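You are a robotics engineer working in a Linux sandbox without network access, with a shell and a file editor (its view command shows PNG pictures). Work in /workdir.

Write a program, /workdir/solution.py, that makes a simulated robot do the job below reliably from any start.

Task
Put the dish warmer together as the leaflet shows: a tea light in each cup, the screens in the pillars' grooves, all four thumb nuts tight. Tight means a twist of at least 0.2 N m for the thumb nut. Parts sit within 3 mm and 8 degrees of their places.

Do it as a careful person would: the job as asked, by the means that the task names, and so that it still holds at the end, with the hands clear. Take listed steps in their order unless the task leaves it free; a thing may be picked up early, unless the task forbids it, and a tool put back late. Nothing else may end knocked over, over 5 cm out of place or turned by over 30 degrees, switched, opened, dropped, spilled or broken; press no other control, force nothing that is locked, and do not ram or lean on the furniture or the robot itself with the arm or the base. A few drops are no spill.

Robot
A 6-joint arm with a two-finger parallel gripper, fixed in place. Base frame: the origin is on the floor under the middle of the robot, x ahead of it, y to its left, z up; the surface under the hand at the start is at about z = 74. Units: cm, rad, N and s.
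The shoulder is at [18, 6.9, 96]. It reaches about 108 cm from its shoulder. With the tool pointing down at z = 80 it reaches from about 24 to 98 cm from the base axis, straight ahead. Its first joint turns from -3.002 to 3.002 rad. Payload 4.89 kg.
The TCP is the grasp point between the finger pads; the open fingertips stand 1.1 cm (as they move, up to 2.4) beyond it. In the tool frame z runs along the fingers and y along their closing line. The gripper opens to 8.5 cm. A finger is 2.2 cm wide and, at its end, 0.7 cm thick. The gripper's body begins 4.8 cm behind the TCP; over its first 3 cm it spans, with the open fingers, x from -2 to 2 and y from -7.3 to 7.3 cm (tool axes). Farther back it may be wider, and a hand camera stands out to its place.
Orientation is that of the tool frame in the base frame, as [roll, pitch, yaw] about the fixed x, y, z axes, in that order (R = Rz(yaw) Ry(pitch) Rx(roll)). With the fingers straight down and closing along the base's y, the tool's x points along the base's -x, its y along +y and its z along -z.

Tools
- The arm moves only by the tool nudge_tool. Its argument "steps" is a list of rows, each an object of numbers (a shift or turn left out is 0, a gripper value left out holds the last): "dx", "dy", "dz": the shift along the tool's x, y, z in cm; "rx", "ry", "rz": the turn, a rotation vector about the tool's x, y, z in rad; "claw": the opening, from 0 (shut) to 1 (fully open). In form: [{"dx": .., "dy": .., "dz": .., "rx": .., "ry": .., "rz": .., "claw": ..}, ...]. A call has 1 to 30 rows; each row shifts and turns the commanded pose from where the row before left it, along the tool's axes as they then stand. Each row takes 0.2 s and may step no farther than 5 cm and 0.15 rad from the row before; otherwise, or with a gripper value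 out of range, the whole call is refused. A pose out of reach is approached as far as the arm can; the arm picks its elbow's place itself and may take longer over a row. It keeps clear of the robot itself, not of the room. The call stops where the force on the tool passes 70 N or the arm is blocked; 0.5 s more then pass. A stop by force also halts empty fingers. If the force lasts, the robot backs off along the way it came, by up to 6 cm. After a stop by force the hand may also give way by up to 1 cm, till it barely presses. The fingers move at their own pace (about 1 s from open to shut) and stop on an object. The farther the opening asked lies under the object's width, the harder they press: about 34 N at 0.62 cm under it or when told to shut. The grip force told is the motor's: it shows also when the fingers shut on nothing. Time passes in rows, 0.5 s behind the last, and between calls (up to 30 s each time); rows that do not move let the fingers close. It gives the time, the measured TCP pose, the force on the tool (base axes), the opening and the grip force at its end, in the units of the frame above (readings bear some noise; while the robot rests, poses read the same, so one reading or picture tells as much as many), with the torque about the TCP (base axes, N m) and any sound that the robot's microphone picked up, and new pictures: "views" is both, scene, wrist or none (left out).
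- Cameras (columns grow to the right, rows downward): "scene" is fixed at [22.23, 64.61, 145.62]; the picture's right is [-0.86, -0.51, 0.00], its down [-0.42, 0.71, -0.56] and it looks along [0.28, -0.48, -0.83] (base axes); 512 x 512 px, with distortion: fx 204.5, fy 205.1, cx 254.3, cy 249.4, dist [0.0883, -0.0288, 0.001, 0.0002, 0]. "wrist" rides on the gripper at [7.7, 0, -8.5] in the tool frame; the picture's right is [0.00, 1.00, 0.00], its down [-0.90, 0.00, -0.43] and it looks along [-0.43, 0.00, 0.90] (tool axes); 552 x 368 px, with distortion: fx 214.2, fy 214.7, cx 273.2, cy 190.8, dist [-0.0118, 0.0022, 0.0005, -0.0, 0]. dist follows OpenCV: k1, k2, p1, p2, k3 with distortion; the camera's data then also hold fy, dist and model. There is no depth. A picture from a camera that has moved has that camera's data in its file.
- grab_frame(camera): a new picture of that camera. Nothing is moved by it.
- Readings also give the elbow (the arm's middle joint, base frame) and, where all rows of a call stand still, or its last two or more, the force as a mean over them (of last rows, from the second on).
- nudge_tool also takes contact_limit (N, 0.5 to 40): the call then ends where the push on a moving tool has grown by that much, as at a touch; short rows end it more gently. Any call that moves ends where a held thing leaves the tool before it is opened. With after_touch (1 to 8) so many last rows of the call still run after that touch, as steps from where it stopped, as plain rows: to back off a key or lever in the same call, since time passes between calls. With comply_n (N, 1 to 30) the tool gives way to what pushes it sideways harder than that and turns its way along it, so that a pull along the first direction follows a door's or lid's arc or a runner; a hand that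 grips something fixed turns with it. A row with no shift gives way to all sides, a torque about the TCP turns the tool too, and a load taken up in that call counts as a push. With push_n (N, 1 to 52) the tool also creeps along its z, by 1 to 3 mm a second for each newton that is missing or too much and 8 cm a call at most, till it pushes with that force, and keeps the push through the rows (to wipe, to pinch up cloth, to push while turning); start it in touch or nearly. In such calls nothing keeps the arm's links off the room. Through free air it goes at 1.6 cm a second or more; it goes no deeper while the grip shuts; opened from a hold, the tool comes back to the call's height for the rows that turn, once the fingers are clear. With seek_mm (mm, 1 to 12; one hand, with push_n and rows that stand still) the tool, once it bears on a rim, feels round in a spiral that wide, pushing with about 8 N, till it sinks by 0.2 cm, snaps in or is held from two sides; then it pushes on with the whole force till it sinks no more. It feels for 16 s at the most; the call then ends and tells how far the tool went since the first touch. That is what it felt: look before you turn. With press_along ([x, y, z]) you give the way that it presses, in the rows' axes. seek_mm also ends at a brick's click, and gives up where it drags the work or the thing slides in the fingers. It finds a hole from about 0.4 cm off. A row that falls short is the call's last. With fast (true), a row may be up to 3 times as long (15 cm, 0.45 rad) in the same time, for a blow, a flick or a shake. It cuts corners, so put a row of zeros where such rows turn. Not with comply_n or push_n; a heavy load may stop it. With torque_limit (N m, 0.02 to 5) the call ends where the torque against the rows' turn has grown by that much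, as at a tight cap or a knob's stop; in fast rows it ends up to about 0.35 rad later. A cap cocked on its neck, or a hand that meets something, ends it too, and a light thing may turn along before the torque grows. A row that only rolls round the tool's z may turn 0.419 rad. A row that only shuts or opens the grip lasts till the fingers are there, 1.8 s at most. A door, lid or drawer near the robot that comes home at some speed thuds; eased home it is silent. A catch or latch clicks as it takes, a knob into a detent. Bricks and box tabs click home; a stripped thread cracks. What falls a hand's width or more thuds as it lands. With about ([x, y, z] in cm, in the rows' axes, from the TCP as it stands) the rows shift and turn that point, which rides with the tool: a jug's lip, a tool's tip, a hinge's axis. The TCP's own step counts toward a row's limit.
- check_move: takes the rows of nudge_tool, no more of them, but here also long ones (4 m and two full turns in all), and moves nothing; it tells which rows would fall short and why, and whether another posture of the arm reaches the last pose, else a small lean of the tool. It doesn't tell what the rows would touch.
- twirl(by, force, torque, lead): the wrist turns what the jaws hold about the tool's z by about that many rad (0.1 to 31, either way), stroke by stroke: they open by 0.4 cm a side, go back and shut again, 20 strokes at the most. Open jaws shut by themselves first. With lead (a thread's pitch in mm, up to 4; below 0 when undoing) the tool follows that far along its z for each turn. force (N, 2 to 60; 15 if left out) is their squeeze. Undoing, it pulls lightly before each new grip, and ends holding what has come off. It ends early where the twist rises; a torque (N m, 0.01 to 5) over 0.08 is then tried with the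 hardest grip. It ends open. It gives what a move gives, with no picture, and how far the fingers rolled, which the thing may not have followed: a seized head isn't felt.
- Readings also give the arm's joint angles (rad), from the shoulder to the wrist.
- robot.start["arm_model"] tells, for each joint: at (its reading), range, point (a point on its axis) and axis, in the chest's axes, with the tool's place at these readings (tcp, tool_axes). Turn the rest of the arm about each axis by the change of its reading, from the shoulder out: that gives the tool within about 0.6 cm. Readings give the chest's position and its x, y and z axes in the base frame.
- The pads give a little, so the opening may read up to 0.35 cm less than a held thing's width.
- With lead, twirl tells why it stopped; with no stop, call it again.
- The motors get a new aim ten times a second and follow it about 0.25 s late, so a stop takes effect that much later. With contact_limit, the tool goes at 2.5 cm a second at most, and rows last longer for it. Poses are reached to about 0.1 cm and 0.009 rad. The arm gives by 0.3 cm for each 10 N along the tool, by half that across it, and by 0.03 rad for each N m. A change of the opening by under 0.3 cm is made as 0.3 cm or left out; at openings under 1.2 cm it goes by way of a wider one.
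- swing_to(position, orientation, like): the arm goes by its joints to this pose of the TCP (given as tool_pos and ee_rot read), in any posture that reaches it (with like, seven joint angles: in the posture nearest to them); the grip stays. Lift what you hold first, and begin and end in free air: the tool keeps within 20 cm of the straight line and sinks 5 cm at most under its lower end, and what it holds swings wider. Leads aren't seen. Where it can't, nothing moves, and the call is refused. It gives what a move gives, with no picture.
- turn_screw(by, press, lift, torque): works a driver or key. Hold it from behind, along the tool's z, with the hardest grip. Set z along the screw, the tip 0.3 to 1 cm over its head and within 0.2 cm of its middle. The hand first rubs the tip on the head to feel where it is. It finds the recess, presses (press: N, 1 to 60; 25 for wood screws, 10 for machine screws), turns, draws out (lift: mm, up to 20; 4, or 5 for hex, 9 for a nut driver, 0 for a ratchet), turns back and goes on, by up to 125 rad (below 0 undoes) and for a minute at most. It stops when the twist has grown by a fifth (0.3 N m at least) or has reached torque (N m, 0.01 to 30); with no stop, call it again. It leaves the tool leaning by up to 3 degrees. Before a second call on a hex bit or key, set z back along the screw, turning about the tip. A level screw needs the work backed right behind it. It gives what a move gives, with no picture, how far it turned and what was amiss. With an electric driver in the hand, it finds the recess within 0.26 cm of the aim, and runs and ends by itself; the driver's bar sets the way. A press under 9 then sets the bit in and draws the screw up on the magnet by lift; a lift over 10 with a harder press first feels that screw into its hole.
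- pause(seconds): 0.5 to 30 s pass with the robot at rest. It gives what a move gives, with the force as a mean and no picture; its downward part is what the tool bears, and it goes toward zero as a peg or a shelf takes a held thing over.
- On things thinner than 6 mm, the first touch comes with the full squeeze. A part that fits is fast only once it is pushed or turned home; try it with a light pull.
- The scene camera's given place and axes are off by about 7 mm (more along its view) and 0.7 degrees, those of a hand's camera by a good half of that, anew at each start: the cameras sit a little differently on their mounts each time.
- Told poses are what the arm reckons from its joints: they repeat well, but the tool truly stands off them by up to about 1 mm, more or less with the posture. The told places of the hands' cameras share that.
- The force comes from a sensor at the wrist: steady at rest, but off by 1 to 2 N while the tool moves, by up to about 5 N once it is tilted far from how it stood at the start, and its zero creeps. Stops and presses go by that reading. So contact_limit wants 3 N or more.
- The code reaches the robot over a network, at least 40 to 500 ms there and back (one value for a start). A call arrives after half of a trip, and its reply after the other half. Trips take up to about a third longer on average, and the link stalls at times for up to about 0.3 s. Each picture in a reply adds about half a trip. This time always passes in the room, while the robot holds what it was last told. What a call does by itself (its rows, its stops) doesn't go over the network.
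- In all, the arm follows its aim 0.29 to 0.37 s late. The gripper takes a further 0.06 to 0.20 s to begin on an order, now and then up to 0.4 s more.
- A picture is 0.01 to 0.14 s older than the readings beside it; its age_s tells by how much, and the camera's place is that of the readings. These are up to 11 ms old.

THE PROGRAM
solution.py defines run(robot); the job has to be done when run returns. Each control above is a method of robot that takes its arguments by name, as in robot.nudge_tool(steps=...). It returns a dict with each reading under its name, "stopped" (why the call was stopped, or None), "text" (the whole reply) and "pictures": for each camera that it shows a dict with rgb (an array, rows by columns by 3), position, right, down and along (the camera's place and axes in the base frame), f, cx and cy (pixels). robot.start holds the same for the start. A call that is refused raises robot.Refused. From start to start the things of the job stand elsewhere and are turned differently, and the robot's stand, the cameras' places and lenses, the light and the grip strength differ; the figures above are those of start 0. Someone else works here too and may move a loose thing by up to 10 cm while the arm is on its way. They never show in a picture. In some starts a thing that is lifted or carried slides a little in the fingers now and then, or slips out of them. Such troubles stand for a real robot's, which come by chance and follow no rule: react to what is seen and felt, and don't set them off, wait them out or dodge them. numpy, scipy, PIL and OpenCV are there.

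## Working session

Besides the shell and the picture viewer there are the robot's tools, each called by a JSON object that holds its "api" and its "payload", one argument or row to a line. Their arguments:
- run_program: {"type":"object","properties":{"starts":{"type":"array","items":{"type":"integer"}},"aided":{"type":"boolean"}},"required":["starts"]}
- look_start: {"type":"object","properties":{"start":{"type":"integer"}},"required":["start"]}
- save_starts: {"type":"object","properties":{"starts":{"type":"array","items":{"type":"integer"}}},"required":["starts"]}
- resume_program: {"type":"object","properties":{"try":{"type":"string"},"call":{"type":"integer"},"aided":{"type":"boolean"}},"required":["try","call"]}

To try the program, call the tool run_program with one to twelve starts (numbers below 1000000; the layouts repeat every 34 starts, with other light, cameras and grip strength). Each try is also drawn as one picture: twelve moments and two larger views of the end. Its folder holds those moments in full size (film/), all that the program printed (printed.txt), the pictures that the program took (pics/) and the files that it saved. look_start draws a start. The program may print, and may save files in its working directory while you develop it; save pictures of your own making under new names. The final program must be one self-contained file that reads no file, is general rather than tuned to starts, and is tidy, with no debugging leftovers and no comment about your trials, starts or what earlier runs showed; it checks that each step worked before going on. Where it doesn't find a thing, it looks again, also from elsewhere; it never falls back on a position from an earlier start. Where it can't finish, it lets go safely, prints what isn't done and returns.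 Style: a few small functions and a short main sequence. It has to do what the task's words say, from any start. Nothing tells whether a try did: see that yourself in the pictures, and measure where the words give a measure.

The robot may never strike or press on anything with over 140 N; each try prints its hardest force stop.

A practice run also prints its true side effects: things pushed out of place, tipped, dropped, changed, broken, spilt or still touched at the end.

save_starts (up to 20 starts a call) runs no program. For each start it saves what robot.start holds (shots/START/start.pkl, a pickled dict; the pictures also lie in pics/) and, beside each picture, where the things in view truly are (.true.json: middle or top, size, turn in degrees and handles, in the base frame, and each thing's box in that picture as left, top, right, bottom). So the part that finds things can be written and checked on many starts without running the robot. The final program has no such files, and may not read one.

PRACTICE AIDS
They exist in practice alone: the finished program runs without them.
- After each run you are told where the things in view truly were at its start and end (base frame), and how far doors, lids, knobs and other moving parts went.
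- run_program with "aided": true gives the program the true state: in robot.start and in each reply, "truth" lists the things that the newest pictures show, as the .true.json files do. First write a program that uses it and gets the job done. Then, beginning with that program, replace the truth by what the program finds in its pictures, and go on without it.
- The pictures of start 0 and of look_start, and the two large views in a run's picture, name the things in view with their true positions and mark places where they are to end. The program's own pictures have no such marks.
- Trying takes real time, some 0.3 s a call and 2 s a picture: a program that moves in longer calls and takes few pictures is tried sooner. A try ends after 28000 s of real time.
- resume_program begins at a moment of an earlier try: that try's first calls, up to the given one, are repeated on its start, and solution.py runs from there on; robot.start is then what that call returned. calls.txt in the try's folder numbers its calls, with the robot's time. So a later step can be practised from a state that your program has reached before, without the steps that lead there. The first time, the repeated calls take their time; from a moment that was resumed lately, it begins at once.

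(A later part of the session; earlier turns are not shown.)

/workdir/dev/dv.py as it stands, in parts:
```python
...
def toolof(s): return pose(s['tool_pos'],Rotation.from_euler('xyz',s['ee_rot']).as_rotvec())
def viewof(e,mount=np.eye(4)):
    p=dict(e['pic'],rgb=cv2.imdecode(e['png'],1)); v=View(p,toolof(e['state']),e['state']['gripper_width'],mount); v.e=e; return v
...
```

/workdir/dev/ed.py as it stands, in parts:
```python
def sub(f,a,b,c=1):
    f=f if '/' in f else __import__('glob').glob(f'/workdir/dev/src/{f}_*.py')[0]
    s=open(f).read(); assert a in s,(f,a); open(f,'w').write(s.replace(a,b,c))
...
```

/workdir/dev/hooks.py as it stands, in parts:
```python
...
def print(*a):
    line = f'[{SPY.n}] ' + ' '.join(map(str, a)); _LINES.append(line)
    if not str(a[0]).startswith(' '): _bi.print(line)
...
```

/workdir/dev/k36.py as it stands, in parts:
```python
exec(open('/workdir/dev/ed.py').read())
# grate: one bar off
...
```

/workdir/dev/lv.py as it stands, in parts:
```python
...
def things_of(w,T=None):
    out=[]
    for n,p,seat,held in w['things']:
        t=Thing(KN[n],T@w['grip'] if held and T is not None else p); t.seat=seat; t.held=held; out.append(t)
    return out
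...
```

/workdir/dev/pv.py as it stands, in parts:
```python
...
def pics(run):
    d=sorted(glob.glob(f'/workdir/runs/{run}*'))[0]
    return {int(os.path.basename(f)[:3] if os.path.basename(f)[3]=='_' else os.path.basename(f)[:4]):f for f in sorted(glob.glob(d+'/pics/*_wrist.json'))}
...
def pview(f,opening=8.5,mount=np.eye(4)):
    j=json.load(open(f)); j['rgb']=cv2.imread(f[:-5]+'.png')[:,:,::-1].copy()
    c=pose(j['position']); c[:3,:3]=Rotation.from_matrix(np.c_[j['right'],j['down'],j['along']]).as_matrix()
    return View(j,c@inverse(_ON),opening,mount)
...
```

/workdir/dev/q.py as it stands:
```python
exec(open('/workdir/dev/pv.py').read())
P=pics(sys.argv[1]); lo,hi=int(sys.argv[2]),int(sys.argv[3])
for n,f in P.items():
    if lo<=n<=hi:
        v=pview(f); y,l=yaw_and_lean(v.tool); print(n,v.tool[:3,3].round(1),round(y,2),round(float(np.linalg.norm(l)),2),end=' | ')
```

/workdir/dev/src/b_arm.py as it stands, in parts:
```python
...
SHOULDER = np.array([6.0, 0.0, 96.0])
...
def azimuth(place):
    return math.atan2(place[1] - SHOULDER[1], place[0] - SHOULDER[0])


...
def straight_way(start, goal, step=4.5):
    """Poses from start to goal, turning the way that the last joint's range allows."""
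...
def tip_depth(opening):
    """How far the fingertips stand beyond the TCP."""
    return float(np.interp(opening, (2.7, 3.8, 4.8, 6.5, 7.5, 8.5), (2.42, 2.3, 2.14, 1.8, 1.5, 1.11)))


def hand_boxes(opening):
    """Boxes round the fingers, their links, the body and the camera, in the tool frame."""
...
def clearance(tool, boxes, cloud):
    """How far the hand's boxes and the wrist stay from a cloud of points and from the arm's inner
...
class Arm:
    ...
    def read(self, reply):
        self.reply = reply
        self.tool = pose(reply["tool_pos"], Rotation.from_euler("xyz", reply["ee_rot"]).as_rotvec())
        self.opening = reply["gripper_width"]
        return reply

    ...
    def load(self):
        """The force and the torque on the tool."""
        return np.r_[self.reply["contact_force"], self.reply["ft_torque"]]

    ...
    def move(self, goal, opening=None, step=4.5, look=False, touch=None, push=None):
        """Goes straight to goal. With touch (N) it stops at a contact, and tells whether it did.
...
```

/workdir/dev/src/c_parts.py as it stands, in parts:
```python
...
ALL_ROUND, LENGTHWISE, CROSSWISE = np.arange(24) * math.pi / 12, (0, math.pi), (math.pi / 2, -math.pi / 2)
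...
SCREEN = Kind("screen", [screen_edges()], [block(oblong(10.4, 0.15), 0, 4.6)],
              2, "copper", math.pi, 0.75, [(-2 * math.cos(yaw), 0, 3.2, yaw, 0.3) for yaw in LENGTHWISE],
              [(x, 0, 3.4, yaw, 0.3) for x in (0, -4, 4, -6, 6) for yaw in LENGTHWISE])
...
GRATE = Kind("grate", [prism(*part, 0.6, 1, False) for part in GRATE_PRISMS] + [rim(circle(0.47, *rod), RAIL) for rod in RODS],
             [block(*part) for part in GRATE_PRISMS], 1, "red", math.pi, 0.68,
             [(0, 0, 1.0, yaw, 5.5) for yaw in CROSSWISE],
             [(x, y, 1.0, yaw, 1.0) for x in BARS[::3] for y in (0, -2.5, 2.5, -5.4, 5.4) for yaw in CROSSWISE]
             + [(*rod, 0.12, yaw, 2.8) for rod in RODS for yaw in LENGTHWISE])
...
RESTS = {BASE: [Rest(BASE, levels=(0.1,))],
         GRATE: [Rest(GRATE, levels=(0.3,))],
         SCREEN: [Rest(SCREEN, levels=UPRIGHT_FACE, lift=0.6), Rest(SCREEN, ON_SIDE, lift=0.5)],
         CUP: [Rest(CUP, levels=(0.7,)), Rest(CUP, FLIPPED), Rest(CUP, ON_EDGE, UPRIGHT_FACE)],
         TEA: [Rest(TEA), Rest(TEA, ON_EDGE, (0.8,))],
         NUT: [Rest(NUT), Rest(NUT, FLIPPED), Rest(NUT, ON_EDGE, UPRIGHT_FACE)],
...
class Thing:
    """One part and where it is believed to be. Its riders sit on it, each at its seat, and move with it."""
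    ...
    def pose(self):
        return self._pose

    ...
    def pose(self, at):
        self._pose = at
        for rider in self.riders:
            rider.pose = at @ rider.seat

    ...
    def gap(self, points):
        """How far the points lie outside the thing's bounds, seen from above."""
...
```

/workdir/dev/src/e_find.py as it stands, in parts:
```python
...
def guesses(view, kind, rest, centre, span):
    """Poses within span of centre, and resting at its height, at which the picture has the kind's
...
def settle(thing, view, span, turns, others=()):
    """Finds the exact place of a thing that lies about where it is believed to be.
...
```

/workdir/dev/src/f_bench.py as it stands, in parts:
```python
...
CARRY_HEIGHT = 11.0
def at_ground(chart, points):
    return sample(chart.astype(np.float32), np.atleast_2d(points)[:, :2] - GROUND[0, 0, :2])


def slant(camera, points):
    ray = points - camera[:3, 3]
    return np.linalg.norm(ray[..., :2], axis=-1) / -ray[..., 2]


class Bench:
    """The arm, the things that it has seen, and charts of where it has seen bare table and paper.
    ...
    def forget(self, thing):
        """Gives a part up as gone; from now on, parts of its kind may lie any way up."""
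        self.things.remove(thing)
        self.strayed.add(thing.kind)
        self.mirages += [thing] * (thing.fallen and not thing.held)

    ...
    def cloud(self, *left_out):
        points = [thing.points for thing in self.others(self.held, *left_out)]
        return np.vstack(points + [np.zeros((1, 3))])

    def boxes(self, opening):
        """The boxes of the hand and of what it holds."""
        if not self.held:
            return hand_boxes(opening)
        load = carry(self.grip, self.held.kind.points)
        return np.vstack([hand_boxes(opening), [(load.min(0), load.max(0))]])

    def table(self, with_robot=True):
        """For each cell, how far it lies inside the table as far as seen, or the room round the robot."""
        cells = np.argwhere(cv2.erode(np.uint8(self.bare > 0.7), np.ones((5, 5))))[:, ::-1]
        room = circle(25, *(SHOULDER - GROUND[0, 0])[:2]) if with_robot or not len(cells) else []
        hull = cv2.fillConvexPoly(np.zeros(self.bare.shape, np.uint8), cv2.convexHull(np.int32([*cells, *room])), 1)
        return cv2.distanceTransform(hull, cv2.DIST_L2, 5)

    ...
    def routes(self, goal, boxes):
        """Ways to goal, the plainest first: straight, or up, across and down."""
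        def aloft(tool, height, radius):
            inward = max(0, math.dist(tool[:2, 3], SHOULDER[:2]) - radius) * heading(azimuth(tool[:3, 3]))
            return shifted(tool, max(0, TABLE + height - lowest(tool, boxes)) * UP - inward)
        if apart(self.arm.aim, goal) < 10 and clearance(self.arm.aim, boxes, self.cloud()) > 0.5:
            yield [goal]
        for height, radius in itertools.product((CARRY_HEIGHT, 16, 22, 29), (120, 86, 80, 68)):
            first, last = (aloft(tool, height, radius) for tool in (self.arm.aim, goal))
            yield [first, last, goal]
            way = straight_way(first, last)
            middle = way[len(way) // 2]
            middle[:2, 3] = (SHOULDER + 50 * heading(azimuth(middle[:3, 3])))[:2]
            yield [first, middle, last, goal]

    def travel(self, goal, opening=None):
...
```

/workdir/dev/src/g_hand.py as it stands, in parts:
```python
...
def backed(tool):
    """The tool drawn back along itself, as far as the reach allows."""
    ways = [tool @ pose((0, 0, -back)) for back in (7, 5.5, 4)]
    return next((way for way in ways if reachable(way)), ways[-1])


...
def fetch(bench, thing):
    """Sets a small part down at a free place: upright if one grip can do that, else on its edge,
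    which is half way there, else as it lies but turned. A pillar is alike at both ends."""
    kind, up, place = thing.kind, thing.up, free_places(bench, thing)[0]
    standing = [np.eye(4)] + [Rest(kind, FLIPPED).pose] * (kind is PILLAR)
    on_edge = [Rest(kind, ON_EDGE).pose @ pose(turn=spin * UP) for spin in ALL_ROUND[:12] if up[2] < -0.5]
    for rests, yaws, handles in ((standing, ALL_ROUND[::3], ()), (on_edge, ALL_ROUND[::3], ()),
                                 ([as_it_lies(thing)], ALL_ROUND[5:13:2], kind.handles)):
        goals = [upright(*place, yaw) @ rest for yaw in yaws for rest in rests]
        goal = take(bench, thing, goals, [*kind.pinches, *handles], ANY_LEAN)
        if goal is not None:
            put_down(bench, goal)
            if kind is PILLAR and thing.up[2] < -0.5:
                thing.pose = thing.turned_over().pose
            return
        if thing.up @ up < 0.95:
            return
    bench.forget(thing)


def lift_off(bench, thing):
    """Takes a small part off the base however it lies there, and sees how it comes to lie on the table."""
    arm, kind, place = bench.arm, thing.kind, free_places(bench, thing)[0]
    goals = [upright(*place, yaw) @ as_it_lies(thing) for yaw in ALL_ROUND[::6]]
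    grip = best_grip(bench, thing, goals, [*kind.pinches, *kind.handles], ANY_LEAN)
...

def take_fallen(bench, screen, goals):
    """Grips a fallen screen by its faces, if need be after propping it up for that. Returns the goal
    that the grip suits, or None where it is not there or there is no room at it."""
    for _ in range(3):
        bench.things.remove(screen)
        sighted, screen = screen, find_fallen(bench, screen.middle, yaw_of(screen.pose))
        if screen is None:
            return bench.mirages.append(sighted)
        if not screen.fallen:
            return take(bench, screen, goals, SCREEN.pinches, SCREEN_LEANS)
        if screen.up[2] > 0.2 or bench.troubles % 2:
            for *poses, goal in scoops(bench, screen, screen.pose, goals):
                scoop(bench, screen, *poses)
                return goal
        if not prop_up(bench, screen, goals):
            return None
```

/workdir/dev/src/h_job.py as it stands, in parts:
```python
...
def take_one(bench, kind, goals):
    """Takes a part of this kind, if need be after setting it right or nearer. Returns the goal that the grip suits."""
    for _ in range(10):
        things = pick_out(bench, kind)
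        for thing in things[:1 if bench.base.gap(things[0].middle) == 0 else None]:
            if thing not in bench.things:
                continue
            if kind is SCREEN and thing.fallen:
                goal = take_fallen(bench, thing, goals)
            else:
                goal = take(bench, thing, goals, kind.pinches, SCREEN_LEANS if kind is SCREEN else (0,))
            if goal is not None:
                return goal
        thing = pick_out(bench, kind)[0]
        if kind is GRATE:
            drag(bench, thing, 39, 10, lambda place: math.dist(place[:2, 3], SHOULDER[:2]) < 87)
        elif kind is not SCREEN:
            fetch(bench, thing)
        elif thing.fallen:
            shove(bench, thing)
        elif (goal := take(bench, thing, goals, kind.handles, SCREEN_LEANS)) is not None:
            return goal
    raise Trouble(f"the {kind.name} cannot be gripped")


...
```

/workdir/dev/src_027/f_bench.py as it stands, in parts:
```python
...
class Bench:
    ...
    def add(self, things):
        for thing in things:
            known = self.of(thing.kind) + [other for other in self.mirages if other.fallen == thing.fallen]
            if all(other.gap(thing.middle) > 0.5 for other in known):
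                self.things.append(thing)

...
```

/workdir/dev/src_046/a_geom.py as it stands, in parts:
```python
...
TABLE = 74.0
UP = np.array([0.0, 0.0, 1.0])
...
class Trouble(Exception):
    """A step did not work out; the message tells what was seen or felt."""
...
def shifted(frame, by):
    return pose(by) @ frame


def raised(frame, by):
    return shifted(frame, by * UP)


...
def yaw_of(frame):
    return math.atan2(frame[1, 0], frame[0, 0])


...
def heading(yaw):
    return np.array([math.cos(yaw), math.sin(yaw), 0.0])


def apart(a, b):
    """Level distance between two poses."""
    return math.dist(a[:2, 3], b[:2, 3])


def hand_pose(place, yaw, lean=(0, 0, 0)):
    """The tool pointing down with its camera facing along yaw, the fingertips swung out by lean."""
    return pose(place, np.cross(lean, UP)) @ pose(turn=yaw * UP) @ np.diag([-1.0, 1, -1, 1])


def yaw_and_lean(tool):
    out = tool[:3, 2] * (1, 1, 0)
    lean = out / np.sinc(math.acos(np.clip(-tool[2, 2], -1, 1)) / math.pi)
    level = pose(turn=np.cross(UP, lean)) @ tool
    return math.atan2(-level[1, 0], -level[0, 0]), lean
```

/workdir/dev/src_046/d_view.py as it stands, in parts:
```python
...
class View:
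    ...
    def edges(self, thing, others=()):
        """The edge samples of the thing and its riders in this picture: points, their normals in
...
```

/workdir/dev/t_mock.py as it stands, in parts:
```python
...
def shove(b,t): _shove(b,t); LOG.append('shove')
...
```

```bash
cd /workdir; cat dev/pv.py dev/off.py dev/t_mock.py dev/hooks.py dev/build.sh; ls runs/046_start81 runs/046_start81/pics | head -30
```

```text
exec(open('/workdir/dev/dv.py').read())
import json,os
def pics(run):
    d=sorted(glob.glob(f'/workdir/runs/{run}*'))[0]
    return {int(os.path.basename(f)[:3] if os.path.basename(f)[3]=='_' else os.path.basename(f)[:4]):f for f in sorted(glob.glob(d+'/pics/*_wrist.json'))}
_ON=pose((7.7,0,-8.5)); _ON[:3,:3]=Rotation.from_matrix(np.c_[[0,1,0],[-0.9026,0,-0.4305],[-0.4305,0,0.9026]]).as_matrix()
def pview(f,opening=8.5,mount=np.eye(4)):
    j=json.load(open(f)); j['rgb']=cv2.imread(f[:-5]+'.png')[:,:,::-1].copy()
    c=pose(j['position']); c[:3,:3]=Rotation.from_matrix(np.c_[j['right'],j['down'],j['along']]).as_matrix()
    return View(j,c@inverse(_ON),opening,mount)
class R: start=dict(tool_pos=[40,-20,100],ee_rot=[3.14,0,3.14],gripper_width=8.5)
def calib(P,ns,base):
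    views=[pview(P[n]) for n in ns]; b=Thing(BASE,base)
    sweep(b,views[0],level_shifts(b,views[0],2.5),(0,-0.04,0.04))
    for reaches in ((10,8,6,4,3),(3,2,1.5,1.5)): fit(b,views,b.pose,(1,1,0,0,0,0.05),(),(0.5,0.5,0.5,0.01,0.01,0.01),reaches)
    return inverse(views[0].told)@views[0].camera,b
def seat_on(b,kind,seat):
    t=Thing(kind,b.pose@seat); t.seat=seat; b.riders.append(t); return t
# offline bench at a logged moment
exec(open('/workdir/dev/lv.py').read().split("if __name__")[0])
class FakeRobot:
    Refused=RuntimeError
def bench_at(run,n):
    d=sorted(glob.glob(f'/workdir/runs/{run}*'))[0]; L=pickle.load(open(d+'/log.pkl','rb')); S=pickle.load(open(d+'/state.pkl','rb'))
    r=FakeRobot(); r.start=[e for e in L if e['n']<=n and 'tool_pos' in e][-1]; b=Bench(r)
    w=next((e['world'] for e in L if e['n']>n and 'world' in e),S)
    b.things=things_of(w,b.arm.tool); b.mount=w['mount']; b.grip=w['grip']; b.held=next((t for t in b.things if t.held),None)
    b.seen,b.bare,b.white=S['seen'],S['bare'],S['white']; b.strayed={KN[k] for k in w.get('strayed',[])}
    b.base.riders=[t for t in b.things if t.seat is not None]; b.L=L
    return b
# planning only: a small part lies anywhere near other things; can take_one get it?
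exec(open('/workdir/dev/off.py').read())
import collections,copy
seed,N=int(sys.argv[1]),int(sys.argv[2]); rng=np.random.default_rng(seed); LOG=[]
def _move(self,goal,opening=None,step=4.5,look=False,touch=None,push=None):
    self.aim=goal.copy(); self.tool=goal.copy()
    if opening is not None: self.opening=opening
    return False
Arm.move=_move
def _fing(self,opening,look=False): self.opening=opening
Arm.fingers=_fing
def _view(self):
    if self.held: self.held.pose=self.arm.tool@self.grip
Bench.view=_view
def notice(*a): pass
def survey(b): return iter(())
def shut_on(bench,thing,width): bench.arm.opening=width; bench.arm.reply=dict(bench.arm.reply,grasp_force=30); LOG.append(round(width,1))
def hold(bench,thing,aim):
    bench.held,bench.grip,thing.held=thing,inverse(aim)@thing.pose,True; thing.home=thing.pose; return True
_shove=shove
def shove(b,t): _shove(b,t); LOG.append('shove')
runs=sorted(glob.glob('/workdir/runs/04[45]_start*')); res=collections.Counter(); cache={}
for i in range(N):
    run=runs[rng.integers(len(runs))].split('/')[-1]; kind=[CUP,TEA,PILLAR,PILLAR,NUT,NUT][rng.integers(6)]
    if run not in cache:
        b=bench_at(run,40); cache[run]=(b,[(e['n'],e['world']) for e in b.L if 'world' in e and e['stack'][-1:]==['take']]); b.L=None
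    b0,ws=cache[run]; opts=[]
    for n,w in ws:
        b=copy.copy(b0); b.arm=copy.copy(b0.arm); b.things=things_of(w,None); b.held=None; b.mirages=[]; b.strayed=set()
        if any(t.held for t in b.things) or not b.of(BASE): continue
        b.base.riders=[t for t in b.things if t.seat is not None]; b.calibrated=True
        st=next_step(b)
        if st and st[0] is install and st[1] is kind and len(b.loose(kind))+len(b.seated(kind))==kind.count: opts.append((b,st))
    if not opts: continue
    b,st=opts[rng.integers(len(opts))]; seat=st[2]
    b.arm.aim=b.arm.tool=hand_pose((*b.base.middle[:2],101),azimuth(b.base.middle)); b.arm.opening=8.5
    t=b.loose(kind)[0]; b.things=[o for o in b.things if o is t or o.kind is not kind or o.seat is not None]
    others=b.others(t); inside=b.table(False)
    for _ in range(2000):
        rest=RESTS[kind][rng.integers(len(RESTS[kind]))]; near=others[rng.integers(len(others))]
        if near.seat is not None: near=b.base
        p=near.points[rng.integers(len(near.points))]; spin=pose(turn=rng.uniform(0,6.3)*UP) if kind is not PILLAR else np.eye(4)
        t.pose=t.home=upright(*(p[:2]+rng.normal(0,2.5,2)),TABLE,rng.uniform(0,6.3))@rest.pose@spin
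        g=min(o.gap(t.points).min() for o in others if o.seat is None and o.kind is not SCREEN or o.kind is SCREEN)
        if 0<g<float(sys.argv[3]) and at_ground(inside,t.middle)>2 and all(t.gap(o.points[o.points[:,2]<TABLE+3]).min(initial=1)>0 for o in others): break
    start=t.pose.copy(); closest=min(others,key=lambda o:o.gap(t.points).min()+0.01*(o.seat is not None)); LOG.clear(); t0=time.time()
    sts=[seat@pose(turn=turn*UP) for turn in np.arange(0,6.2,kind.period or math.pi/12)]
    try: take_one(b,kind,[b.base.pose@s for s in sts]); r='ok'
    except Trouble as e: r=str(e)
    res[r=='ok',len(LOG)]+=1
    if r!='ok' or 'shove' in LOG or len(LOG)>4: print(i,run,kind.name,'up',start[2,:3].round(1),'by',closest.kind.name,round(g,2),'r',round(math.dist(start[:2,3],SHOULDER[:2])),LOG,r,round(time.time()-t0),flush=True)
print(sorted(res.items()))


# ================================================================ development only
import pickle as _pk, time as _time, builtins as _bi, traceback as _tb
CAP = 900
class Spy:
    def __init__(s, robot):
        s._r = robot; s.start = robot.start; s.Refused = robot.Refused; s.last = robot.start; s.n = 0; s.log = []; s.bench = None; s.truth = []
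        s._keep(robot.start, 'start', {})
    def _keep(s, o, name, kw):
        if 'tool_pos' in o: s.last = o
        if o.get('truth'): s.truth = o['truth']
        e = {k: v for k, v in o.items() if k not in ('pictures', 'arm_model')}; e.update(n=s.n, call=name, kw=kw)
        e['stack'] = [f.name for f in _tb.extract_stack()[:-2] if f.name in globals() and f.name not in ('run', '_run')]
        if o.get('pictures') and 'wrist' in o['pictures']:
            e['pic'] = {k: v for k, v in o['pictures']['wrist'].items() if k != 'rgb'}
            e['state'] = {k: s.last[k] for k in ('tool_pos', 'ee_rot', 'gripper_width', 'clock')}
            e['png'] = cv2.imencode('.png', o['pictures']['wrist']['rgb'])[1]
            if s.bench: e['world'] = world(s.bench)
        s.log.append(e)
    def __getattr__(s, name):
        f = getattr(s._r, name)
        def call(**kw):
            if s.n > CAP: raise KeyboardInterrupt('call cap')
            o = f(**kw); s.n += 1; s._keep(o, name, kw); return o
        return call
def world(b):
    return dict(things=[(t.kind.name, t.pose.copy(), t.seat, t.held) for t in b.things], mount=b.mount, grip=b.grip, homes=[t.home for t in b.things], strayed=[k.name for k in b.strayed])
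SPY = None
_LINES = []
def print(*a):
    line = f'[{SPY.n}] ' + ' '.join(map(str, a)); _LINES.append(line)
    if not str(a[0]).startswith(' '): _bi.print(line)
_init = Bench.__init__
def _spy_init(self, robot):
    _init(self, robot); SPY.bench = self
Bench.__init__ = _spy_init
_lower = lower
def lower(bench, goal, height, touch=None):
    r = _lower(bench, goal, height, touch)
    if touch: print('    lower', bench.held.kind.name, round(height, 2), '->', round(height_over(bench, goal), 2), r, bench.arm.reply['contact_force'], bench.arm.reply['ft_torque'])
    return r
_check_held = check_held
def check_held(bench, view):
    g = bench.grip.copy()
    try: _check_held(bench, view)
    finally: print('    held', (bench.grip[:3, 3] - g[:3, 3]).round(2), turn_of(bench.grip @ inverse(g)).round(3), np.round(support(bench.held, view), 2), 'at', bench.grip[:3, 3].round(2))
_check_screen = check_screen
def check_screen(bench, view):
    g = bench.grip.copy()
    try: _check_screen(bench, view)
    finally: print('    screen', (bench.grip[:3, 3] - g[:3, 3]).round(2), turn_of(bench.grip @ inverse(g)).round(3), np.round(support(bench.held, view), 2), 'at', bench.grip[:3, 3].round(2))
_fetch = fetch
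def fetch(bench, thing):
    print('fetch', thing.kind.name, thing.middle.round(1), 'up', thing.pose[2, :3].round(1)); _fetch(bench, thing)
_lift_off = lift_off
def lift_off(bench, thing):
    print('lift_off', thing.kind.name, thing.middle.round(1), 'up', thing.pose[2, :3].round(1)); _lift_off(bench, thing)
_fit_base = fit_base
def fit_base(bench, views, *a):
    g = bench.base.pose.copy()
    try: _fit_base(bench, views, *a)
    finally: d = inverse(g) @ bench.base.pose; print('    base', d[:2, 3].round(2), round(yaw_of(d), 4), np.round(support(bench.base, views[0], bench.others(bench.base)), 2))
_sits = sits_right
def sits_right(bench, thing, seat, views):
    r = _sits(bench, thing, seat, views); off = inverse(bench.base.pose @ seat) @ thing.pose
    print('  seat', thing.kind.name, r, off[:3, 3].round(2), turn_of(off).round(3), round(max(support(thing, v, bench.others(thing))[0] for v in views), 2))
    return r
_free_hand = free_hand
def free_hand(bench, trouble):
    if not isinstance(trouble, Trouble): _bi.print('BUG', ''.join(_tb.format_exception(trouble))[-900:])
    thing = bench.held; at = bench.arm.tool[:3, 3].copy(); st = SPY.log[-1]['stack']
    try: _free_hand(bench, trouble)
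    finally:
        if 'left the tool' in str(trouble) and thing:
            SPY.grab_frame(camera='scene')
            nm = {'cup': 'candle cup', 'pillar': 'grooved pillar', 'screen': 'wind screen', 'grate': 'top grate', 'base': 'warmer base'}.get(thing.kind.name, thing.kind.name)
            T = sorted([t for t in SPY.truth if t['name'] == nm], key=lambda t: math.dist(t['centre'][:2], at[:2]))[:2]
            'test' in str(trouble) or print('DROP', nm, st[-1], 'tool', at.round(1), 'from', thing.home[:2, 3].round(1), 'on base', carry(inverse(bench.base.pose), at).round(1), [(t['centre'], t['tilt']) for t in T[:1]])
def restore(bench, blob):
    import zlib, base64
    w = _pk.loads(zlib.decompress(base64.b64decode(blob))); names = {k.name: k for k in (*KINDS, RACK, LEAFLET)}
    bench.mount, bench.grip, bench.calibrated = w['mount'], w['grip'], True
    bench.seen, bench.bare, bench.white = (w[k].astype(np.float32) / 4 for k in ('seen', 'bare', 'white'))
    for n, p, seat, held in w['things']:
        t = Thing(names[n], p); t.seat, t.held = seat, held; bench.things.append(t)
        if held: bench.held = t; t.pose = bench.arm.tool @ bench.grip
    for t, p in zip(bench.things, w.get('homes', [])): t.home = p
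    bench.strayed = {names[n] for n in w.get('strayed', [])}
    bench.base.riders = [t for t in bench.things if t.seat is not None]
_run = run
def run(robot):
    global SPY
    SPY = Spy(robot); t = _time.process_time()
    try:
        _run(SPY)
    except KeyboardInterrupt: _bi.print('CALL CAP')
    finally:
        b = SPY.bench
        _pk.dump(SPY.log, open('log.pkl', 'wb')); _pk.dump(dict(world(b), seen=b.seen, bare=b.bare, white=b.white), open('state.pkl', 'wb'))
        _bi.print('cpu', round(_time.process_time() - t), 'seated', len(b.base.riders) if b.of(BASE) else 0); open('lines.txt', 'w').write('\n'.join(_LINES) + '\n')
#!/bin/sh
cd /workdir; cat dev/src/*.py dev/hooks.py > solution.py; python -c "import solution"; rm -rf __pycache__
runs/046_start81:
calls.txt
film
film.png
pics
printed.txt
solution.py

runs/046_start81/pics:
000_scene.json
000_scene.png
000_wrist.json
000_wrist.png
001_wrist.json
001_wrist.png
002_wrist.json
002_wrist.png
004_wrist.json
004_wrist.png
005_wrist.json
005_wrist.png
007_wrist.json
007_wrist.png
008_wrist.json
008_wrist.png
010_wrist.json
010_wrist.png
011_wrist.json
011_wrist.png
013_wrist.json
```

```bash
cd /workdir; cat dev/dv.py; cat runs/046_start81/printed.txt | head -60; python dev/q.py 046_start81 0 40 | head -30
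```

```text
import sys,pickle,glob,time,math
import numpy as np,cv2
np.set_printoptions(precision=3,suppress=True,linewidth=170)
for _f in sorted(glob.glob('/workdir/dev/src/[a-z]_*.py')): exec(compile(open(_f).read(),_f,'exec'))
NAMES={'candle cup':CUP,'tea light':TEA,'grooved pillar':PILLAR,'wind screen':SCREEN,'top grate':GRATE,'thumb nut':NUT,'warmer base':BASE}
def loadlog(run):
    return pickle.load(open(sorted(glob.glob(f'/workdir/runs/{run}*'))[0]+'/log.pkl','rb'))
def toolof(s): return pose(s['tool_pos'],Rotation.from_euler('xyz',s['ee_rot']).as_rotvec())
def viewof(e,mount=np.eye(4)):
    p=dict(e['pic'],rgb=cv2.imdecode(e['png'],1)); v=View(p,toolof(e['state']),e['state']['gripper_width'],mount); v.e=e; return v
def tthing(t):
    k=NAMES[t['name']]; p=upright(t['centre'][0],t['centre'][1],t['foot_top_z'][0],math.radians(t['yaw']))
    return Thing(k,p@pose((-0.35,0,0)) if k is PILLAR else p)
def draw(v,things,sc=3,pad=14,box=None,others=()):
    uv=[v.project(v.edges(t,others)[0]) for t in things]; uv=np.vstack(uv+[np.zeros((0,2))]); h,w=v.clear.shape
    if box is None:
        if len(uv)==0: box=(0,0,w,h)
        else: box=(*np.clip(uv.min(0)-pad,0,[w-2,h-2]).astype(int),*np.clip(uv.max(0)+pad,2,[w,h]).astype(int))
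    x0,y0,x1,y1=box
    im=cv2.resize(v.picture['rgb'][y0:y1,x0:x1,::-1],None,fx=sc,fy=sc,interpolation=cv2.INTER_CUBIC)
    for p in uv: cv2.circle(im,tuple(((p-[x0,y0]+.5)*sc-.5).round().astype(int).tolist()),1 if sc>2 else 0,(0,255,0),-1)
    return im
def tile(ims,cols,out='/workdir/dev/out/a.jpg'):
    rows=[]
    for r in range(0,len(ims),cols):
        h=max(i.shape[0] for i in ims[r:r+cols]); rows.append(np.hstack([cv2.copyMakeBorder(i,0,h-i.shape[0]+2,0,2,0) for i in ims[r:r+cols]]))
    w=max(r.shape[1] for r in rows)
    cv2.imwrite(out,np.vstack([cv2.copyMakeBorder(r,0,0,0,w-r.shape[1],0) for r in rows]),[1,92])
Trouble: the fingers met something over the grate.
Trouble: the fingers met something over the grate.
Trouble: the fingers met something over the grate.
Trouble: the fingers met something over the grate.
Trouble: the fingers met something over the grate.
Trouble: the fingers met something over the grate.
Trouble: the fingers met something over the grate.
Trouble: the fingers met something over the grate.
Trouble: the fingers met something over the grate.
Trouble: the fingers met something over the grate.
Not in place: 1 x grate, 4 x thumb nut
0 [ 46.2  -9.3 103.4] 0.0 0.0 | 1 [ 60.9 -28.7 104. ] -0.48 0.0 | 2 [ 80.5 -38.8 104. ] -0.48 0.0 | 4 [ 64.5 -60.3 104. ] -0.8 0.0 | 5 [ 88.9 -13.4 104. ] -0.16 0.0 | 7 [ 88.9  13.4 104. ] 0.16 0.0 | 8 [ 41.5 -50.8 104. ] -0.96 0.25 | 10 [ 27.8 -31.2 104. ] -0.96 0.25 | 11 [ 90.   0. 104.] 0.0 0.0 | 13 [ 73.4 -50.2 104. ] -0.64 0.0 | 14 [ 85.8 -26.4 104. ] -0.32 0.0 | 16 [ 68.   0. 104.] 0.0 0.25 | 17 [ 85.7  26.4 104. ] 0.32 0.0 | 19 [ 54.1 -68.8 104. ] -0.96 0.25 | 21 [ 39.7  17.6 104.1] 0.48 0.25 | 23 [ 48.3 -60.7 103.9] -0.96 0.25 | 25 [ 46.1 -29.9 104.1] -0.64 0.25 | 26 [ 64.8 -19.5 104. ] -0.32 0.25 | 28 [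 55.7 -37.1 103.9] -0.64 0.25 | 29 [ 34.6 -41.  104. ] -0.96 0.25 | 31 [ 22.5 -34.2 104. ] -1.12 0.25 | 32 [ 39.7 -17.6 104. ] -0.48 0.25 | 34 [ 55.3  -8.  104. ] -0.16 0.25 | 35 [ 64.8  19.5 104. ] 0.32 0.25 | 37 [ 71.5 -34.2 104. ] -0.48 0.0 | 39 [ 57.4 -53.1 104. ] -0.8 0.0 | 40 [ 81.9 -31.  103.1] -0.38 0.0 | 
```

```bash
cd /workdir; cat > dev/t_alias.py <<'E'
exec(open('/workdir/dev/pv.py').read())
P=pics('046_start81')
print([n for n in P if 295<n<330])
for n in (0,1,2,4,5,7,11,14,17):
    v=pview(P[n])
    for rest in RESTS[GRATE]:
        for g,l in guesses(v,GRATE,rest,(*v.tool[:2,3],TABLE),40)[:2]:
            t=Thing(GRATE,g); s=settle(t,v,1.5,rest.turns)
            print(n,round(l,2),g[:2,3].round(1),'->',t.pose[:2,3].round(1),round(yaw_of(t.pose),2),np.round(s,2),round(float(slant(v.camera,t.middle)),2))
E
python dev/t_alias.py; python - <<'E'
import json,glob
for f in glob.glob('/workdir/shots/13/pics/*.true.json')[:1]:
    print([ (t['name'],t.get('centre'),t.get('yaw')) for t in json.load(open(f)) if 'grate' in t['name']] if isinstance(json.load(open(f)),list) else json.load(open(f)).keys())
E
```

```text
[296, 297, 299, 300, 301, 303, 307, 308, 309, 311, 316, 317, 318, 320, 324, 325, 326, 328]
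0 0.21 [98.3  8.9] -> [102.7   8.9] 3.12 [0.57 0.15] 1.82
0 0.21 [89.   8.9] -> [90.6  9.4] 2.98 [0.08 0.43] 1.51
1 0.63 [104.    8.1] -> [103.5   8.5] 3.08 [0.51 0.86] 1.6
1 0.58 [108.5   7.8] -> [107.2   8.2] 3.07 [0.45 0.83] 1.68
2 0.51 [103.5   7.9] -> [103.1   8.4] 3.08 [0.58 0.29] 1.41
2 0.48 [108.3   7.3] -> [103.1   8.4] 3.08 [0.57 0.29] 1.41
5 0.69 [108.3   7.5] -> [103.1   8. ] 3.07 [0.75 0.9 ] 0.79
5 0.66 [112.8   6.9] -> [112.3   7.4] 3.07 [0.55 0.56] 0.98
7 0.83 [103.8   7.6] -> [103.3   7.7] 3.07 [0.75 0.97] 0.6
7 0.66 [99.3  8.2] -> [103.3   7.7] 3.07 [0.75 0.97] 0.6
11 0.77 [103.7   7.7] -> [103.2   7.8] 3.07 [0.75 1.  ] 0.6
11 0.63 [108.2   7.4] -> [103.2   7.8] 3.07 [0.75 1.  ] 0.6
14 0.63 [103.7   7.7] -> [103.1   8.2] 3.07 [0.73 1.  ] 1.08
14 0.58 [108.2   7.4] -> [103.1   8.2] 3.07 [0.73 1.  ] 1.08
17 0.85 [103.9   7.7] -> [103.3   7.6] 3.06 [0.75 0.88] 0.8
17 0.69 [99.4  8. ] -> [103.3   7.6] 3.06 [0.75 0.88] 0.8
dict_keys(['time_s', 'things'])
```

```bash
cd /workdir; cat > dev/t_alias2.py <<'E'
exec(open('/workdir/dev/off.py').read())
tot=fl=0; worst=[]
for d in sorted(glob.glob('/workdir/runs/04[45]_start*'))[int(sys.argv[1])::2]:
    L=pickle.load(open(d+'/log.pkl','rb'))
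    for e in L:
        if 'world' not in e or 'png' not in e: continue
        w=e['world']; th=things_of(w,toolof(e['state']))
        G=[t for t in th if t.kind is GRATE and t.seat is None and not t.held]
        if not G or any(t.held for t in th) or e['stack'][-1:]not in (['travel'],['move']) and 0: continue
        if 'notice' not in e['stack'] and 'take' not in e['stack'] and 'survey' not in e['stack'] and 'calibrate' not in e['stack']: continue
        g=G[0]; v=viewof(e,w['mount']); others=[t for t in th if t is not g]
        sh=v.edges(g,others)[2]
        if sh<0.2 or (slant(v.camera,g.middle)>1.0 or sh<0.7) and not ('take' in e['stack'] and g.gap(v.tool[:3,3])<4): continue
        before=g.pose.copy(); s=settle(g,v,2.0,np.linspace(-.04,.04,3),others); tot+=1
        if apart(before,g.pose)>2.5: fl+=1; print(d[-11:],e['n'],round(apart(before,g.pose),1),np.round(s,2),e['stack'],flush=True)
print(tot,fl)
E
(timeout 500 python dev/t_alias2.py 0 > /tmp/a0.txt 2>&1 &) ; timeout 500 python dev/t_alias2.py 1 > /tmp/a1.txt 2>&1; sleep 15; cat /tmp/a0.txt /tmp/a1.txt
```

```text
58 0
57 0
```

```bash
cd /workdir; python - <<'E'
s=open('dev/t_mock.py').read()
s=s.replace("_shove=shove","""_travel=Bench.travel
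def travel(self,goal,opening=None):
    try: return _travel(self,goal,opening)
    except Trouble:
        now,then=self.boxes(self.arm.opening),self.boxes(opening or self.arm.opening); c=self.cloud()
        up=lambda t,b:[round(clearance(raised(t,z),b,c),1) for z in (0,1,2,4,6,9,12)]
        LOG.append(f'[held {bool(self.held)} from {up(self.arm.aim,now)} lean {np.linalg.norm(yaw_and_lean(self.arm.aim)[1]):.1f} to {up(goal,then)} lean {np.linalg.norm(yaw_and_lean(goal)[1]):.1f}]'.replace('np.float64','')); raise
Bench.travel=travel
_shove=shove""")
open('dev/t_mock.py','w').write(s)
E
(timeout 560 python dev/t_mock.py 1 110 0.6 > /tmp/m0.txt 2>&1 &) ; timeout 560 python dev/t_mock.py 2 110 2.5 > /tmp/m1.txt 2>&1; sleep 10; cat /tmp/m0.txt /tmp/m1.txt | sed 's/np.float64//g; s/[()]//g'
```

```text
3 044_start64 cup up [-0.4  0.9  0. ] by pillar 0.49 r 76 [1.5, '[held True from [0.1, 0.0, 0.1, 0.1, 0.8, 3.0, 3.0] lean 0.5 to [3.0, 3.0, 3.0, 3.0, 3.0, 3.0, 3.0] lean 0.5]'] there is no clear way for the hand 1
6 045_start67 thumb nut up [0. 0. 1.] by base 0.21 r 83 ['[held False from [3.0, 3.0, 3.0, 3.0, 3.0, 3.0, 3.0] lean 0.0 to [2.0, 2.0, -1.0, -1.0, -1.0, -1.0, -1.0] lean 0.3]'] there is no clear way for the hand 3
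8 044_start61 pillar up [0. 1. 0.] by base 0.31 r 85 [] no pillar was found 0
23 045_start96 pillar up [0. 0. 1.] by screen 0.44 r 75 [] no pillar was found 1
25 044_start58 thumb nut up [0. 1. 0.] by grate 0.01 r 82 [] no thumb nut was found 0
29 045_start67 thumb nut up [-1.   0.2  0. ] by base 0.16 r 82 ['[held False from [3.0, 3.0, 3.0, 3.0, 3.0, 3.0, 3.0] lean 0.0 to [1.3, -1.0, -1.0, -1.0, -1.0, -1.0, -1.0] lean 0.3]'] there is no clear way for the hand 2
35 045_start67 thumb nut up [-0. -0. -1.] by base 0.32 r 84 ['[held False from [3.0, 3.0, 3.0, 3.0, 3.0, 3.0, 3.0] lean 0.0 to [1.6, 1.4, -1.0, -1.0, -1.0, -1.0, -1.0] lean 0.3]'] there is no clear way for the hand 3
37 044_start59 thumb nut up [ 0.4 -0.9  0. ] by base 0.56 r 56 [] no thumb nut was found 1
43 045_start67 thumb nut up [-0. -0. -1.] by base 0.37 r 58 [2.6, 2.6, 1.5, 2.6, 2.6] ok 5
45 045_start69 thumb nut up [ 1.  -0.3  0. ] by base 0.31 r 60 [] no thumb nut was found 1
57 044_start64 pillar up [1. 0. 0.] by screen 0.54 r 96 [] no pillar was found 0
66 044_start65 pillar up [0. 1. 0.] by rack 0.06 r 69 [] no pillar was found 1
67 045_start69 thumb nut up [-0.3 -1.   0. ] by base 0.16 r 72 [] no thumb nut was found 1
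74 045_start71 thumb nut up [0.4 0.9 0. ] by base 0.21 r 81 [] no thumb nut was found 1
81 045_start71 thumb nut up [0. 1. 0.] by grate 0.25 r 83 [] no thumb nut was found 1
98 044_start60 thumb nut up [-0. -0. -1.] by grate 0.35 r 64 [2.6, '[held True from [0.1, 0.2, 0.8, 0.7, 0.1, 1.0, 3.0] lean 0.8 to [3.0, 3.0, 3.0, 3.0, 3.0, 3.0, 3.0] lean 0.8]'] there is no clear way for the hand 5
102 045_start96 thumb nut up [0. 0. 1.] by base 0.56 r 75 ['[held False from [3.0, 3.0, 3.0, 3.0, 3.0, 3.0, 3.0] lean 0.0 to [3.0, 3.0, 2.9, -1.0, -1.0, -1.0, -1.0] lean 0.5]'] there is no clear way for the hand 4
11 044_start62 tea light up [1.  0.3 0. ] by pillar 0.92 r 74 [] no tea light was found 1
12 045_start96 tea light up [-0.2  1.   0. ] by pillar 0.91 r 75 [] no tea light was found 1
23 045_start69 thumb nut up [0. 0. 1.] by base 0.51 r 67 [] no thumb nut was found 5
28 044_start61 thumb nut up [ 0. -0. -1.] by grate 0.68 r 86 [] no thumb nut was found 2
31 045_start68 pillar up [1. 0. 0.] by rack 0.96 r 62 [] no pillar was found 0
35 044_start61 tea light up [ 0.1 -1.   0. ] by pillar 0.83 r 76 [3.8, '[held True from [0.7, 0.6, 0.5, 0.7, 0.8, 2.7, 3.0] lean 0.1 to [3.0, 3.0, 3.0, 3.0, 3.0, 3.0, 3.0] lean 0.1]'] there is no clear way for the hand 2
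36 045_start72 thumb nut up [0. 0. 1.] by base 0.91 r 90 [] no thumb nut was found 3
37 044_start64 tea light up [ 1.  -0.3  0. ] by thumb nut 1.8 r 67 [] no tea light was found 0
39 045_start74 thumb nut up [0. 0. 1.] by base 0.8 r 85 ['[held False from [3.0, 3.0, 3.0, 3.0, 3.0, 3.0, 3.0] lean 0.0 to [1.8, -1.0, -1.0, -1.0, -1.0, -1.0, -1.0] lean 0.3]'] there is no clear way for the hand 4
41 044_start59 cup up [0.2 1.  0. ] by thumb nut 0.03 r 60 [1.5, 1.5, 1.5, 4.7, 4.7] ok 2
42 045_start72 thumb nut up [ 0. -0. -1.] by base 1.3 r 81 [2.6, 1.5, 1.5, 2.6, 2.6] ok 1
56 044_start58 tea light up [-0.7  0.7  0. ] by grate 0.62 r 103 [] no tea light was found 0
78 044_start64 tea light up [0. 0. 1.] by grate 1.94 r 113 [] no tea light was found 0
107 045_start74 cup up [-1.   0.1  0. ] by base 0.57 r 82 [] no cup was found 1
[False, 0, 10, False, 1, 1, False, 2, 1, True, 1, 22, True, 2, 34, True, 3, 30, True, 4, 4, True, 5, 2]
```

```bash
cd /workdir; cp -r dev/src dev/src_052; cat dev/ed.py; python - <<'E'
exec(open('/workdir/dev/ed.py').read())
sub('f','''        for height, radius in itertools.product((CARRY_HEIGHT, 16, 22, 29), (120, 86, 80, 68)):
            first, last = (aloft(tool, height, radius) for tool in (self.arm.aim, goal))
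            yield [first, last, goal]
            way = straight_way(first, last)
            middle = way[len(way) // 2]
            middle[:2, 3] = (SHOULDER + 50 * heading(azimuth(middle[:3, 3])))[:2]
            yield [first, middle, last, goal]
''','''        for back, height, radius in itertools.product((0, 5), (CARRY_HEIGHT, 16, 22, 29), (120, 86, 80, 75, 68)):
            start = self.arm.aim @ pose((0, 0, -back))
            first, last = (aloft(tool, height, radius) for tool in (start, goal))
            way = straight_way(first, last)
            middle = way[len(way) // 2]
            middle[:2, 3] = (SHOULDER + 50 * heading(azimuth(middle[:3, 3])))[:2]
            for bend in ([], [middle]):
                yield [start] * bool(back) + [first, *bend, last, goal]
''')
a=open('/workdir/dev/src/g_hand.py').read()
i=a.index('def shove('); j=a.index('def take_fallen(')
a=a[:i]+a[j:]
new='''def shove(bench, thing):
    """Draws a part that cannot be gripped to where it has more room, with the shut fingers pressed
    on it. A leaning screen is drawn only lengthwise. Tells whether the fingers got on the part."""
    cloud, arm, inside = bench.cloud(thing), bench.arm, bench.table(False)
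    ways = [6 * heading(yaw_of(thing.pose) + turn) for turn in ALL_ROUND
            if thing.kind is not SCREEN or abs(math.sin(turn)) * thing.up[2] < 0.3]
    ways = [way for way in ways if at_ground(inside, thing.middle + way) > 2]
    ways.sort(key=lambda way: sum((thing.gap(cloud - share * way) < room).sum() for share, room in ((0.3, 0.1), (0.6, 0.1), (1, 2))))
    top = thing.middle + (thing.middle[2] - thing.floor) * (thing.kind is not SCREEN) * UP
    for way in ways[:6]:
        for lean, yaw in itertools.product((0 * way, 0.3 * heading(azimuth(top)), -0.05 * way, -0.09 * way), ALL_ROUND[::2]):
            tool = hand_pose(top, yaw, lean) @ pose((0, 0, -tip_depth(0)))
            if all(clearance(at, hand_boxes(0), cloud) > 0.3 for at in (backed(tool), tool, shifted(tool, way))):
                bench.travel(backed(tool), 0)
                met = arm.move(tool @ pose((0, 0, 1)), step=1, touch=4) or thing.kind is SCREEN
                if met:
                    arm.move(shifted(arm.aim, way), step=0.5, push=7)
                    thing.pose = shifted(thing.pose, way)
                arm.move(backed(arm.aim))
                return met
    return False


'''
k=a.index('def fetch(')
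a=a[:k]+new+a[k:]
open('/workdir/dev/src/g_hand.py','w').write(a)
sub('g','''        if thing.up @ up < 0.95:
            return
    bench.forget(thing)
''','''        if thing.up @ up < 0.95:
            return
    if shove(bench, thing):
        bench.things.remove(thing)
        bench.strayed.add(kind)
        look_below(bench)
    else:
        bench.forget(thing)
''')
sub('h','''        elif thing.fallen:
            shove(bench, thing)
''','''        elif thing.fallen:
            if not shove(bench, thing):
                raise Trouble("there is no room for the hand at the fallen screen")
''')
s=open('dev/t_mock.py').read()
s=s.replace("def shove(b,t): _shove(b,t); LOG.append('shove')","""def shove(b,t):
    r=_shove(b,t); LOG.append(f'shove {r}'); b.last=t; return r
def look_below(b): b.things.append(b.last)""").replace("'shove' in LOG","any('shove' in str(l) for l in LOG)")
open('dev/t_mock.py','w').write(s)
E
(timeout 560 python dev/t_mock.py 1 110 0.6 > /tmp/m0.txt 2>&1 &) ; timeout 560 python dev/t_mock.py 2 110 2.5 > /tmp/m1.txt 2>&1; sleep 20; cat /tmp/m0.txt /tmp/m1.txt | sed 's/np.float64//g; s/[()]//g'
```

```text
def sub(f,a,b,c=1):
    f=f if '/' in f else __import__('glob').glob(f'/workdir/dev/src/{f}_*.py')[0]
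    s=open(f).read(); assert a in s,(f,a); open(f,'w').write(s.replace(a,b,c))
def between(f,a,b,new):
    f=f if '/' in f else __import__('glob').glob(f'/workdir/dev/src/{f}_*.py')[0]
    s=open(f).read(); i=s.index(a); j=s.index(b,i) if b else len(s); open(f,'w').write(s[:i]+new+s[j:])
6 045_start67 thumb nut up [0. 0. 1.] by base 0.21 r 83 ['[held False from [3.0, 3.0, 3.0, 3.0, 3.0, 3.0, 3.0] lean 0.0 to [2.0, 2.0, -1.0, -1.0, -1.0, -1.0, -1.0] lean 0.3]'] there is no clear way for the hand 5
8 044_start61 pillar up [0. 1. 0.] by base 0.31 r 85 ['shove False'] no pillar was found 0
23 045_start96 pillar up [0. 0. 1.] by screen 0.44 r 75 ['shove False'] no pillar was found 1
25 044_start58 thumb nut up [0. 1. 0.] by grate 0.01 r 82 ['shove False'] no thumb nut was found 1
29 045_start67 thumb nut up [-1.   0.2  0. ] by base 0.16 r 82 ['[held False from [3.0, 3.0, 3.0, 3.0, 3.0, 3.0, 3.0] lean 0.0 to [1.3, -1.0, -1.0, -1.0, -1.0, -1.0, -1.0] lean 0.3]'] there is no clear way for the hand 3
35 045_start67 thumb nut up [-0. -0. -1.] by base 0.32 r 84 ['[held False from [3.0, 3.0, 3.0, 3.0, 3.0, 3.0, 3.0] lean 0.0 to [1.6, 1.4, -1.0, -1.0, -1.0, -1.0, -1.0] lean 0.3]'] there is no clear way for the hand 5
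37 044_start59 thumb nut up [ 0.4 -0.9  0. ] by base 0.56 r 56 ['shove False'] no thumb nut was found 1
43 045_start67 thumb nut up [-0. -0. -1.] by base 0.37 r 58 [2.6, 2.6, 1.5, 2.6, 2.6] ok 5
45 045_start69 thumb nut up [ 1.  -0.3  0. ] by base 0.31 r 60 ['shove False'] no thumb nut was found 1
57 044_start64 pillar up [1. 0. 0.] by screen 0.54 r 96 ['shove False'] no pillar was found 0
66 044_start65 pillar up [0. 1. 0.] by rack 0.06 r 69 ['shove False'] no pillar was found 1
67 045_start69 thumb nut up [-0.3 -1.   0. ] by base 0.16 r 72 ['shove False'] no thumb nut was found 1
74 045_start71 thumb nut up [0.4 0.9 0. ] by base 0.21 r 81 ['shove False'] no thumb nut was found 1
81 045_start71 thumb nut up [0. 1. 0.] by grate 0.25 r 83 ['shove False'] no thumb nut was found 1
11 044_start62 tea light up [1.  0.3 0. ] by pillar 0.92 r 74 ['shove False'] no tea light was found 1
12 045_start96 tea light up [-0.2  1.   0. ] by pillar 0.91 r 75 ['shove False'] no tea light was found 1
23 045_start69 thumb nut up [0. 0. 1.] by base 0.51 r 67 ['shove False'] no thumb nut was found 5
28 044_start61 thumb nut up [ 0. -0. -1.] by grate 0.68 r 86 ['shove False'] no thumb nut was found 2
31 045_start68 pillar up [1. 0. 0.] by rack 0.96 r 62 ['shove False'] no pillar was found 0
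36 045_start72 thumb nut up [0. 0. 1.] by base 0.91 r 90 ['shove False'] no thumb nut was found 4
37 044_start64 tea light up [ 1.  -0.3  0. ] by thumb nut 1.8 r 67 ['shove False'] no tea light was found 0
39 045_start74 thumb nut up [0. 0. 1.] by base 0.8 r 85 ['[held False from [3.0, 3.0, 3.0, 3.0, 3.0, 3.0, 3.0] lean 0.0 to [1.8, -1.0, -1.0, -1.0, -1.0, -1.0, -1.0] lean 0.3]'] there is no clear way for the hand 5
41 044_start59 cup up [0.2 1.  0. ] by thumb nut 0.03 r 60 [1.5, 1.5, 1.5, 4.7, 4.7] ok 2
42 045_start72 thumb nut up [ 0. -0. -1.] by base 1.3 r 81 [2.6, 1.5, 1.5, 2.6, 2.6] ok 1
56 044_start58 tea light up [-0.7  0.7  0. ] by grate 0.62 r 103 ['shove False'] no tea light was found 0
78 044_start64 tea light up [0. 0. 1.] by grate 1.94 r 113 ['shove False'] no tea light was found 0
107 045_start74 cup up [-1.   0.1  0. ] by base 0.57 r 82 ['shove False'] no cup was found 1
[False, 1, 11, True, 1, 22, True, 2, 34, True, 3, 31, True, 4, 4, True, 5, 2]
```

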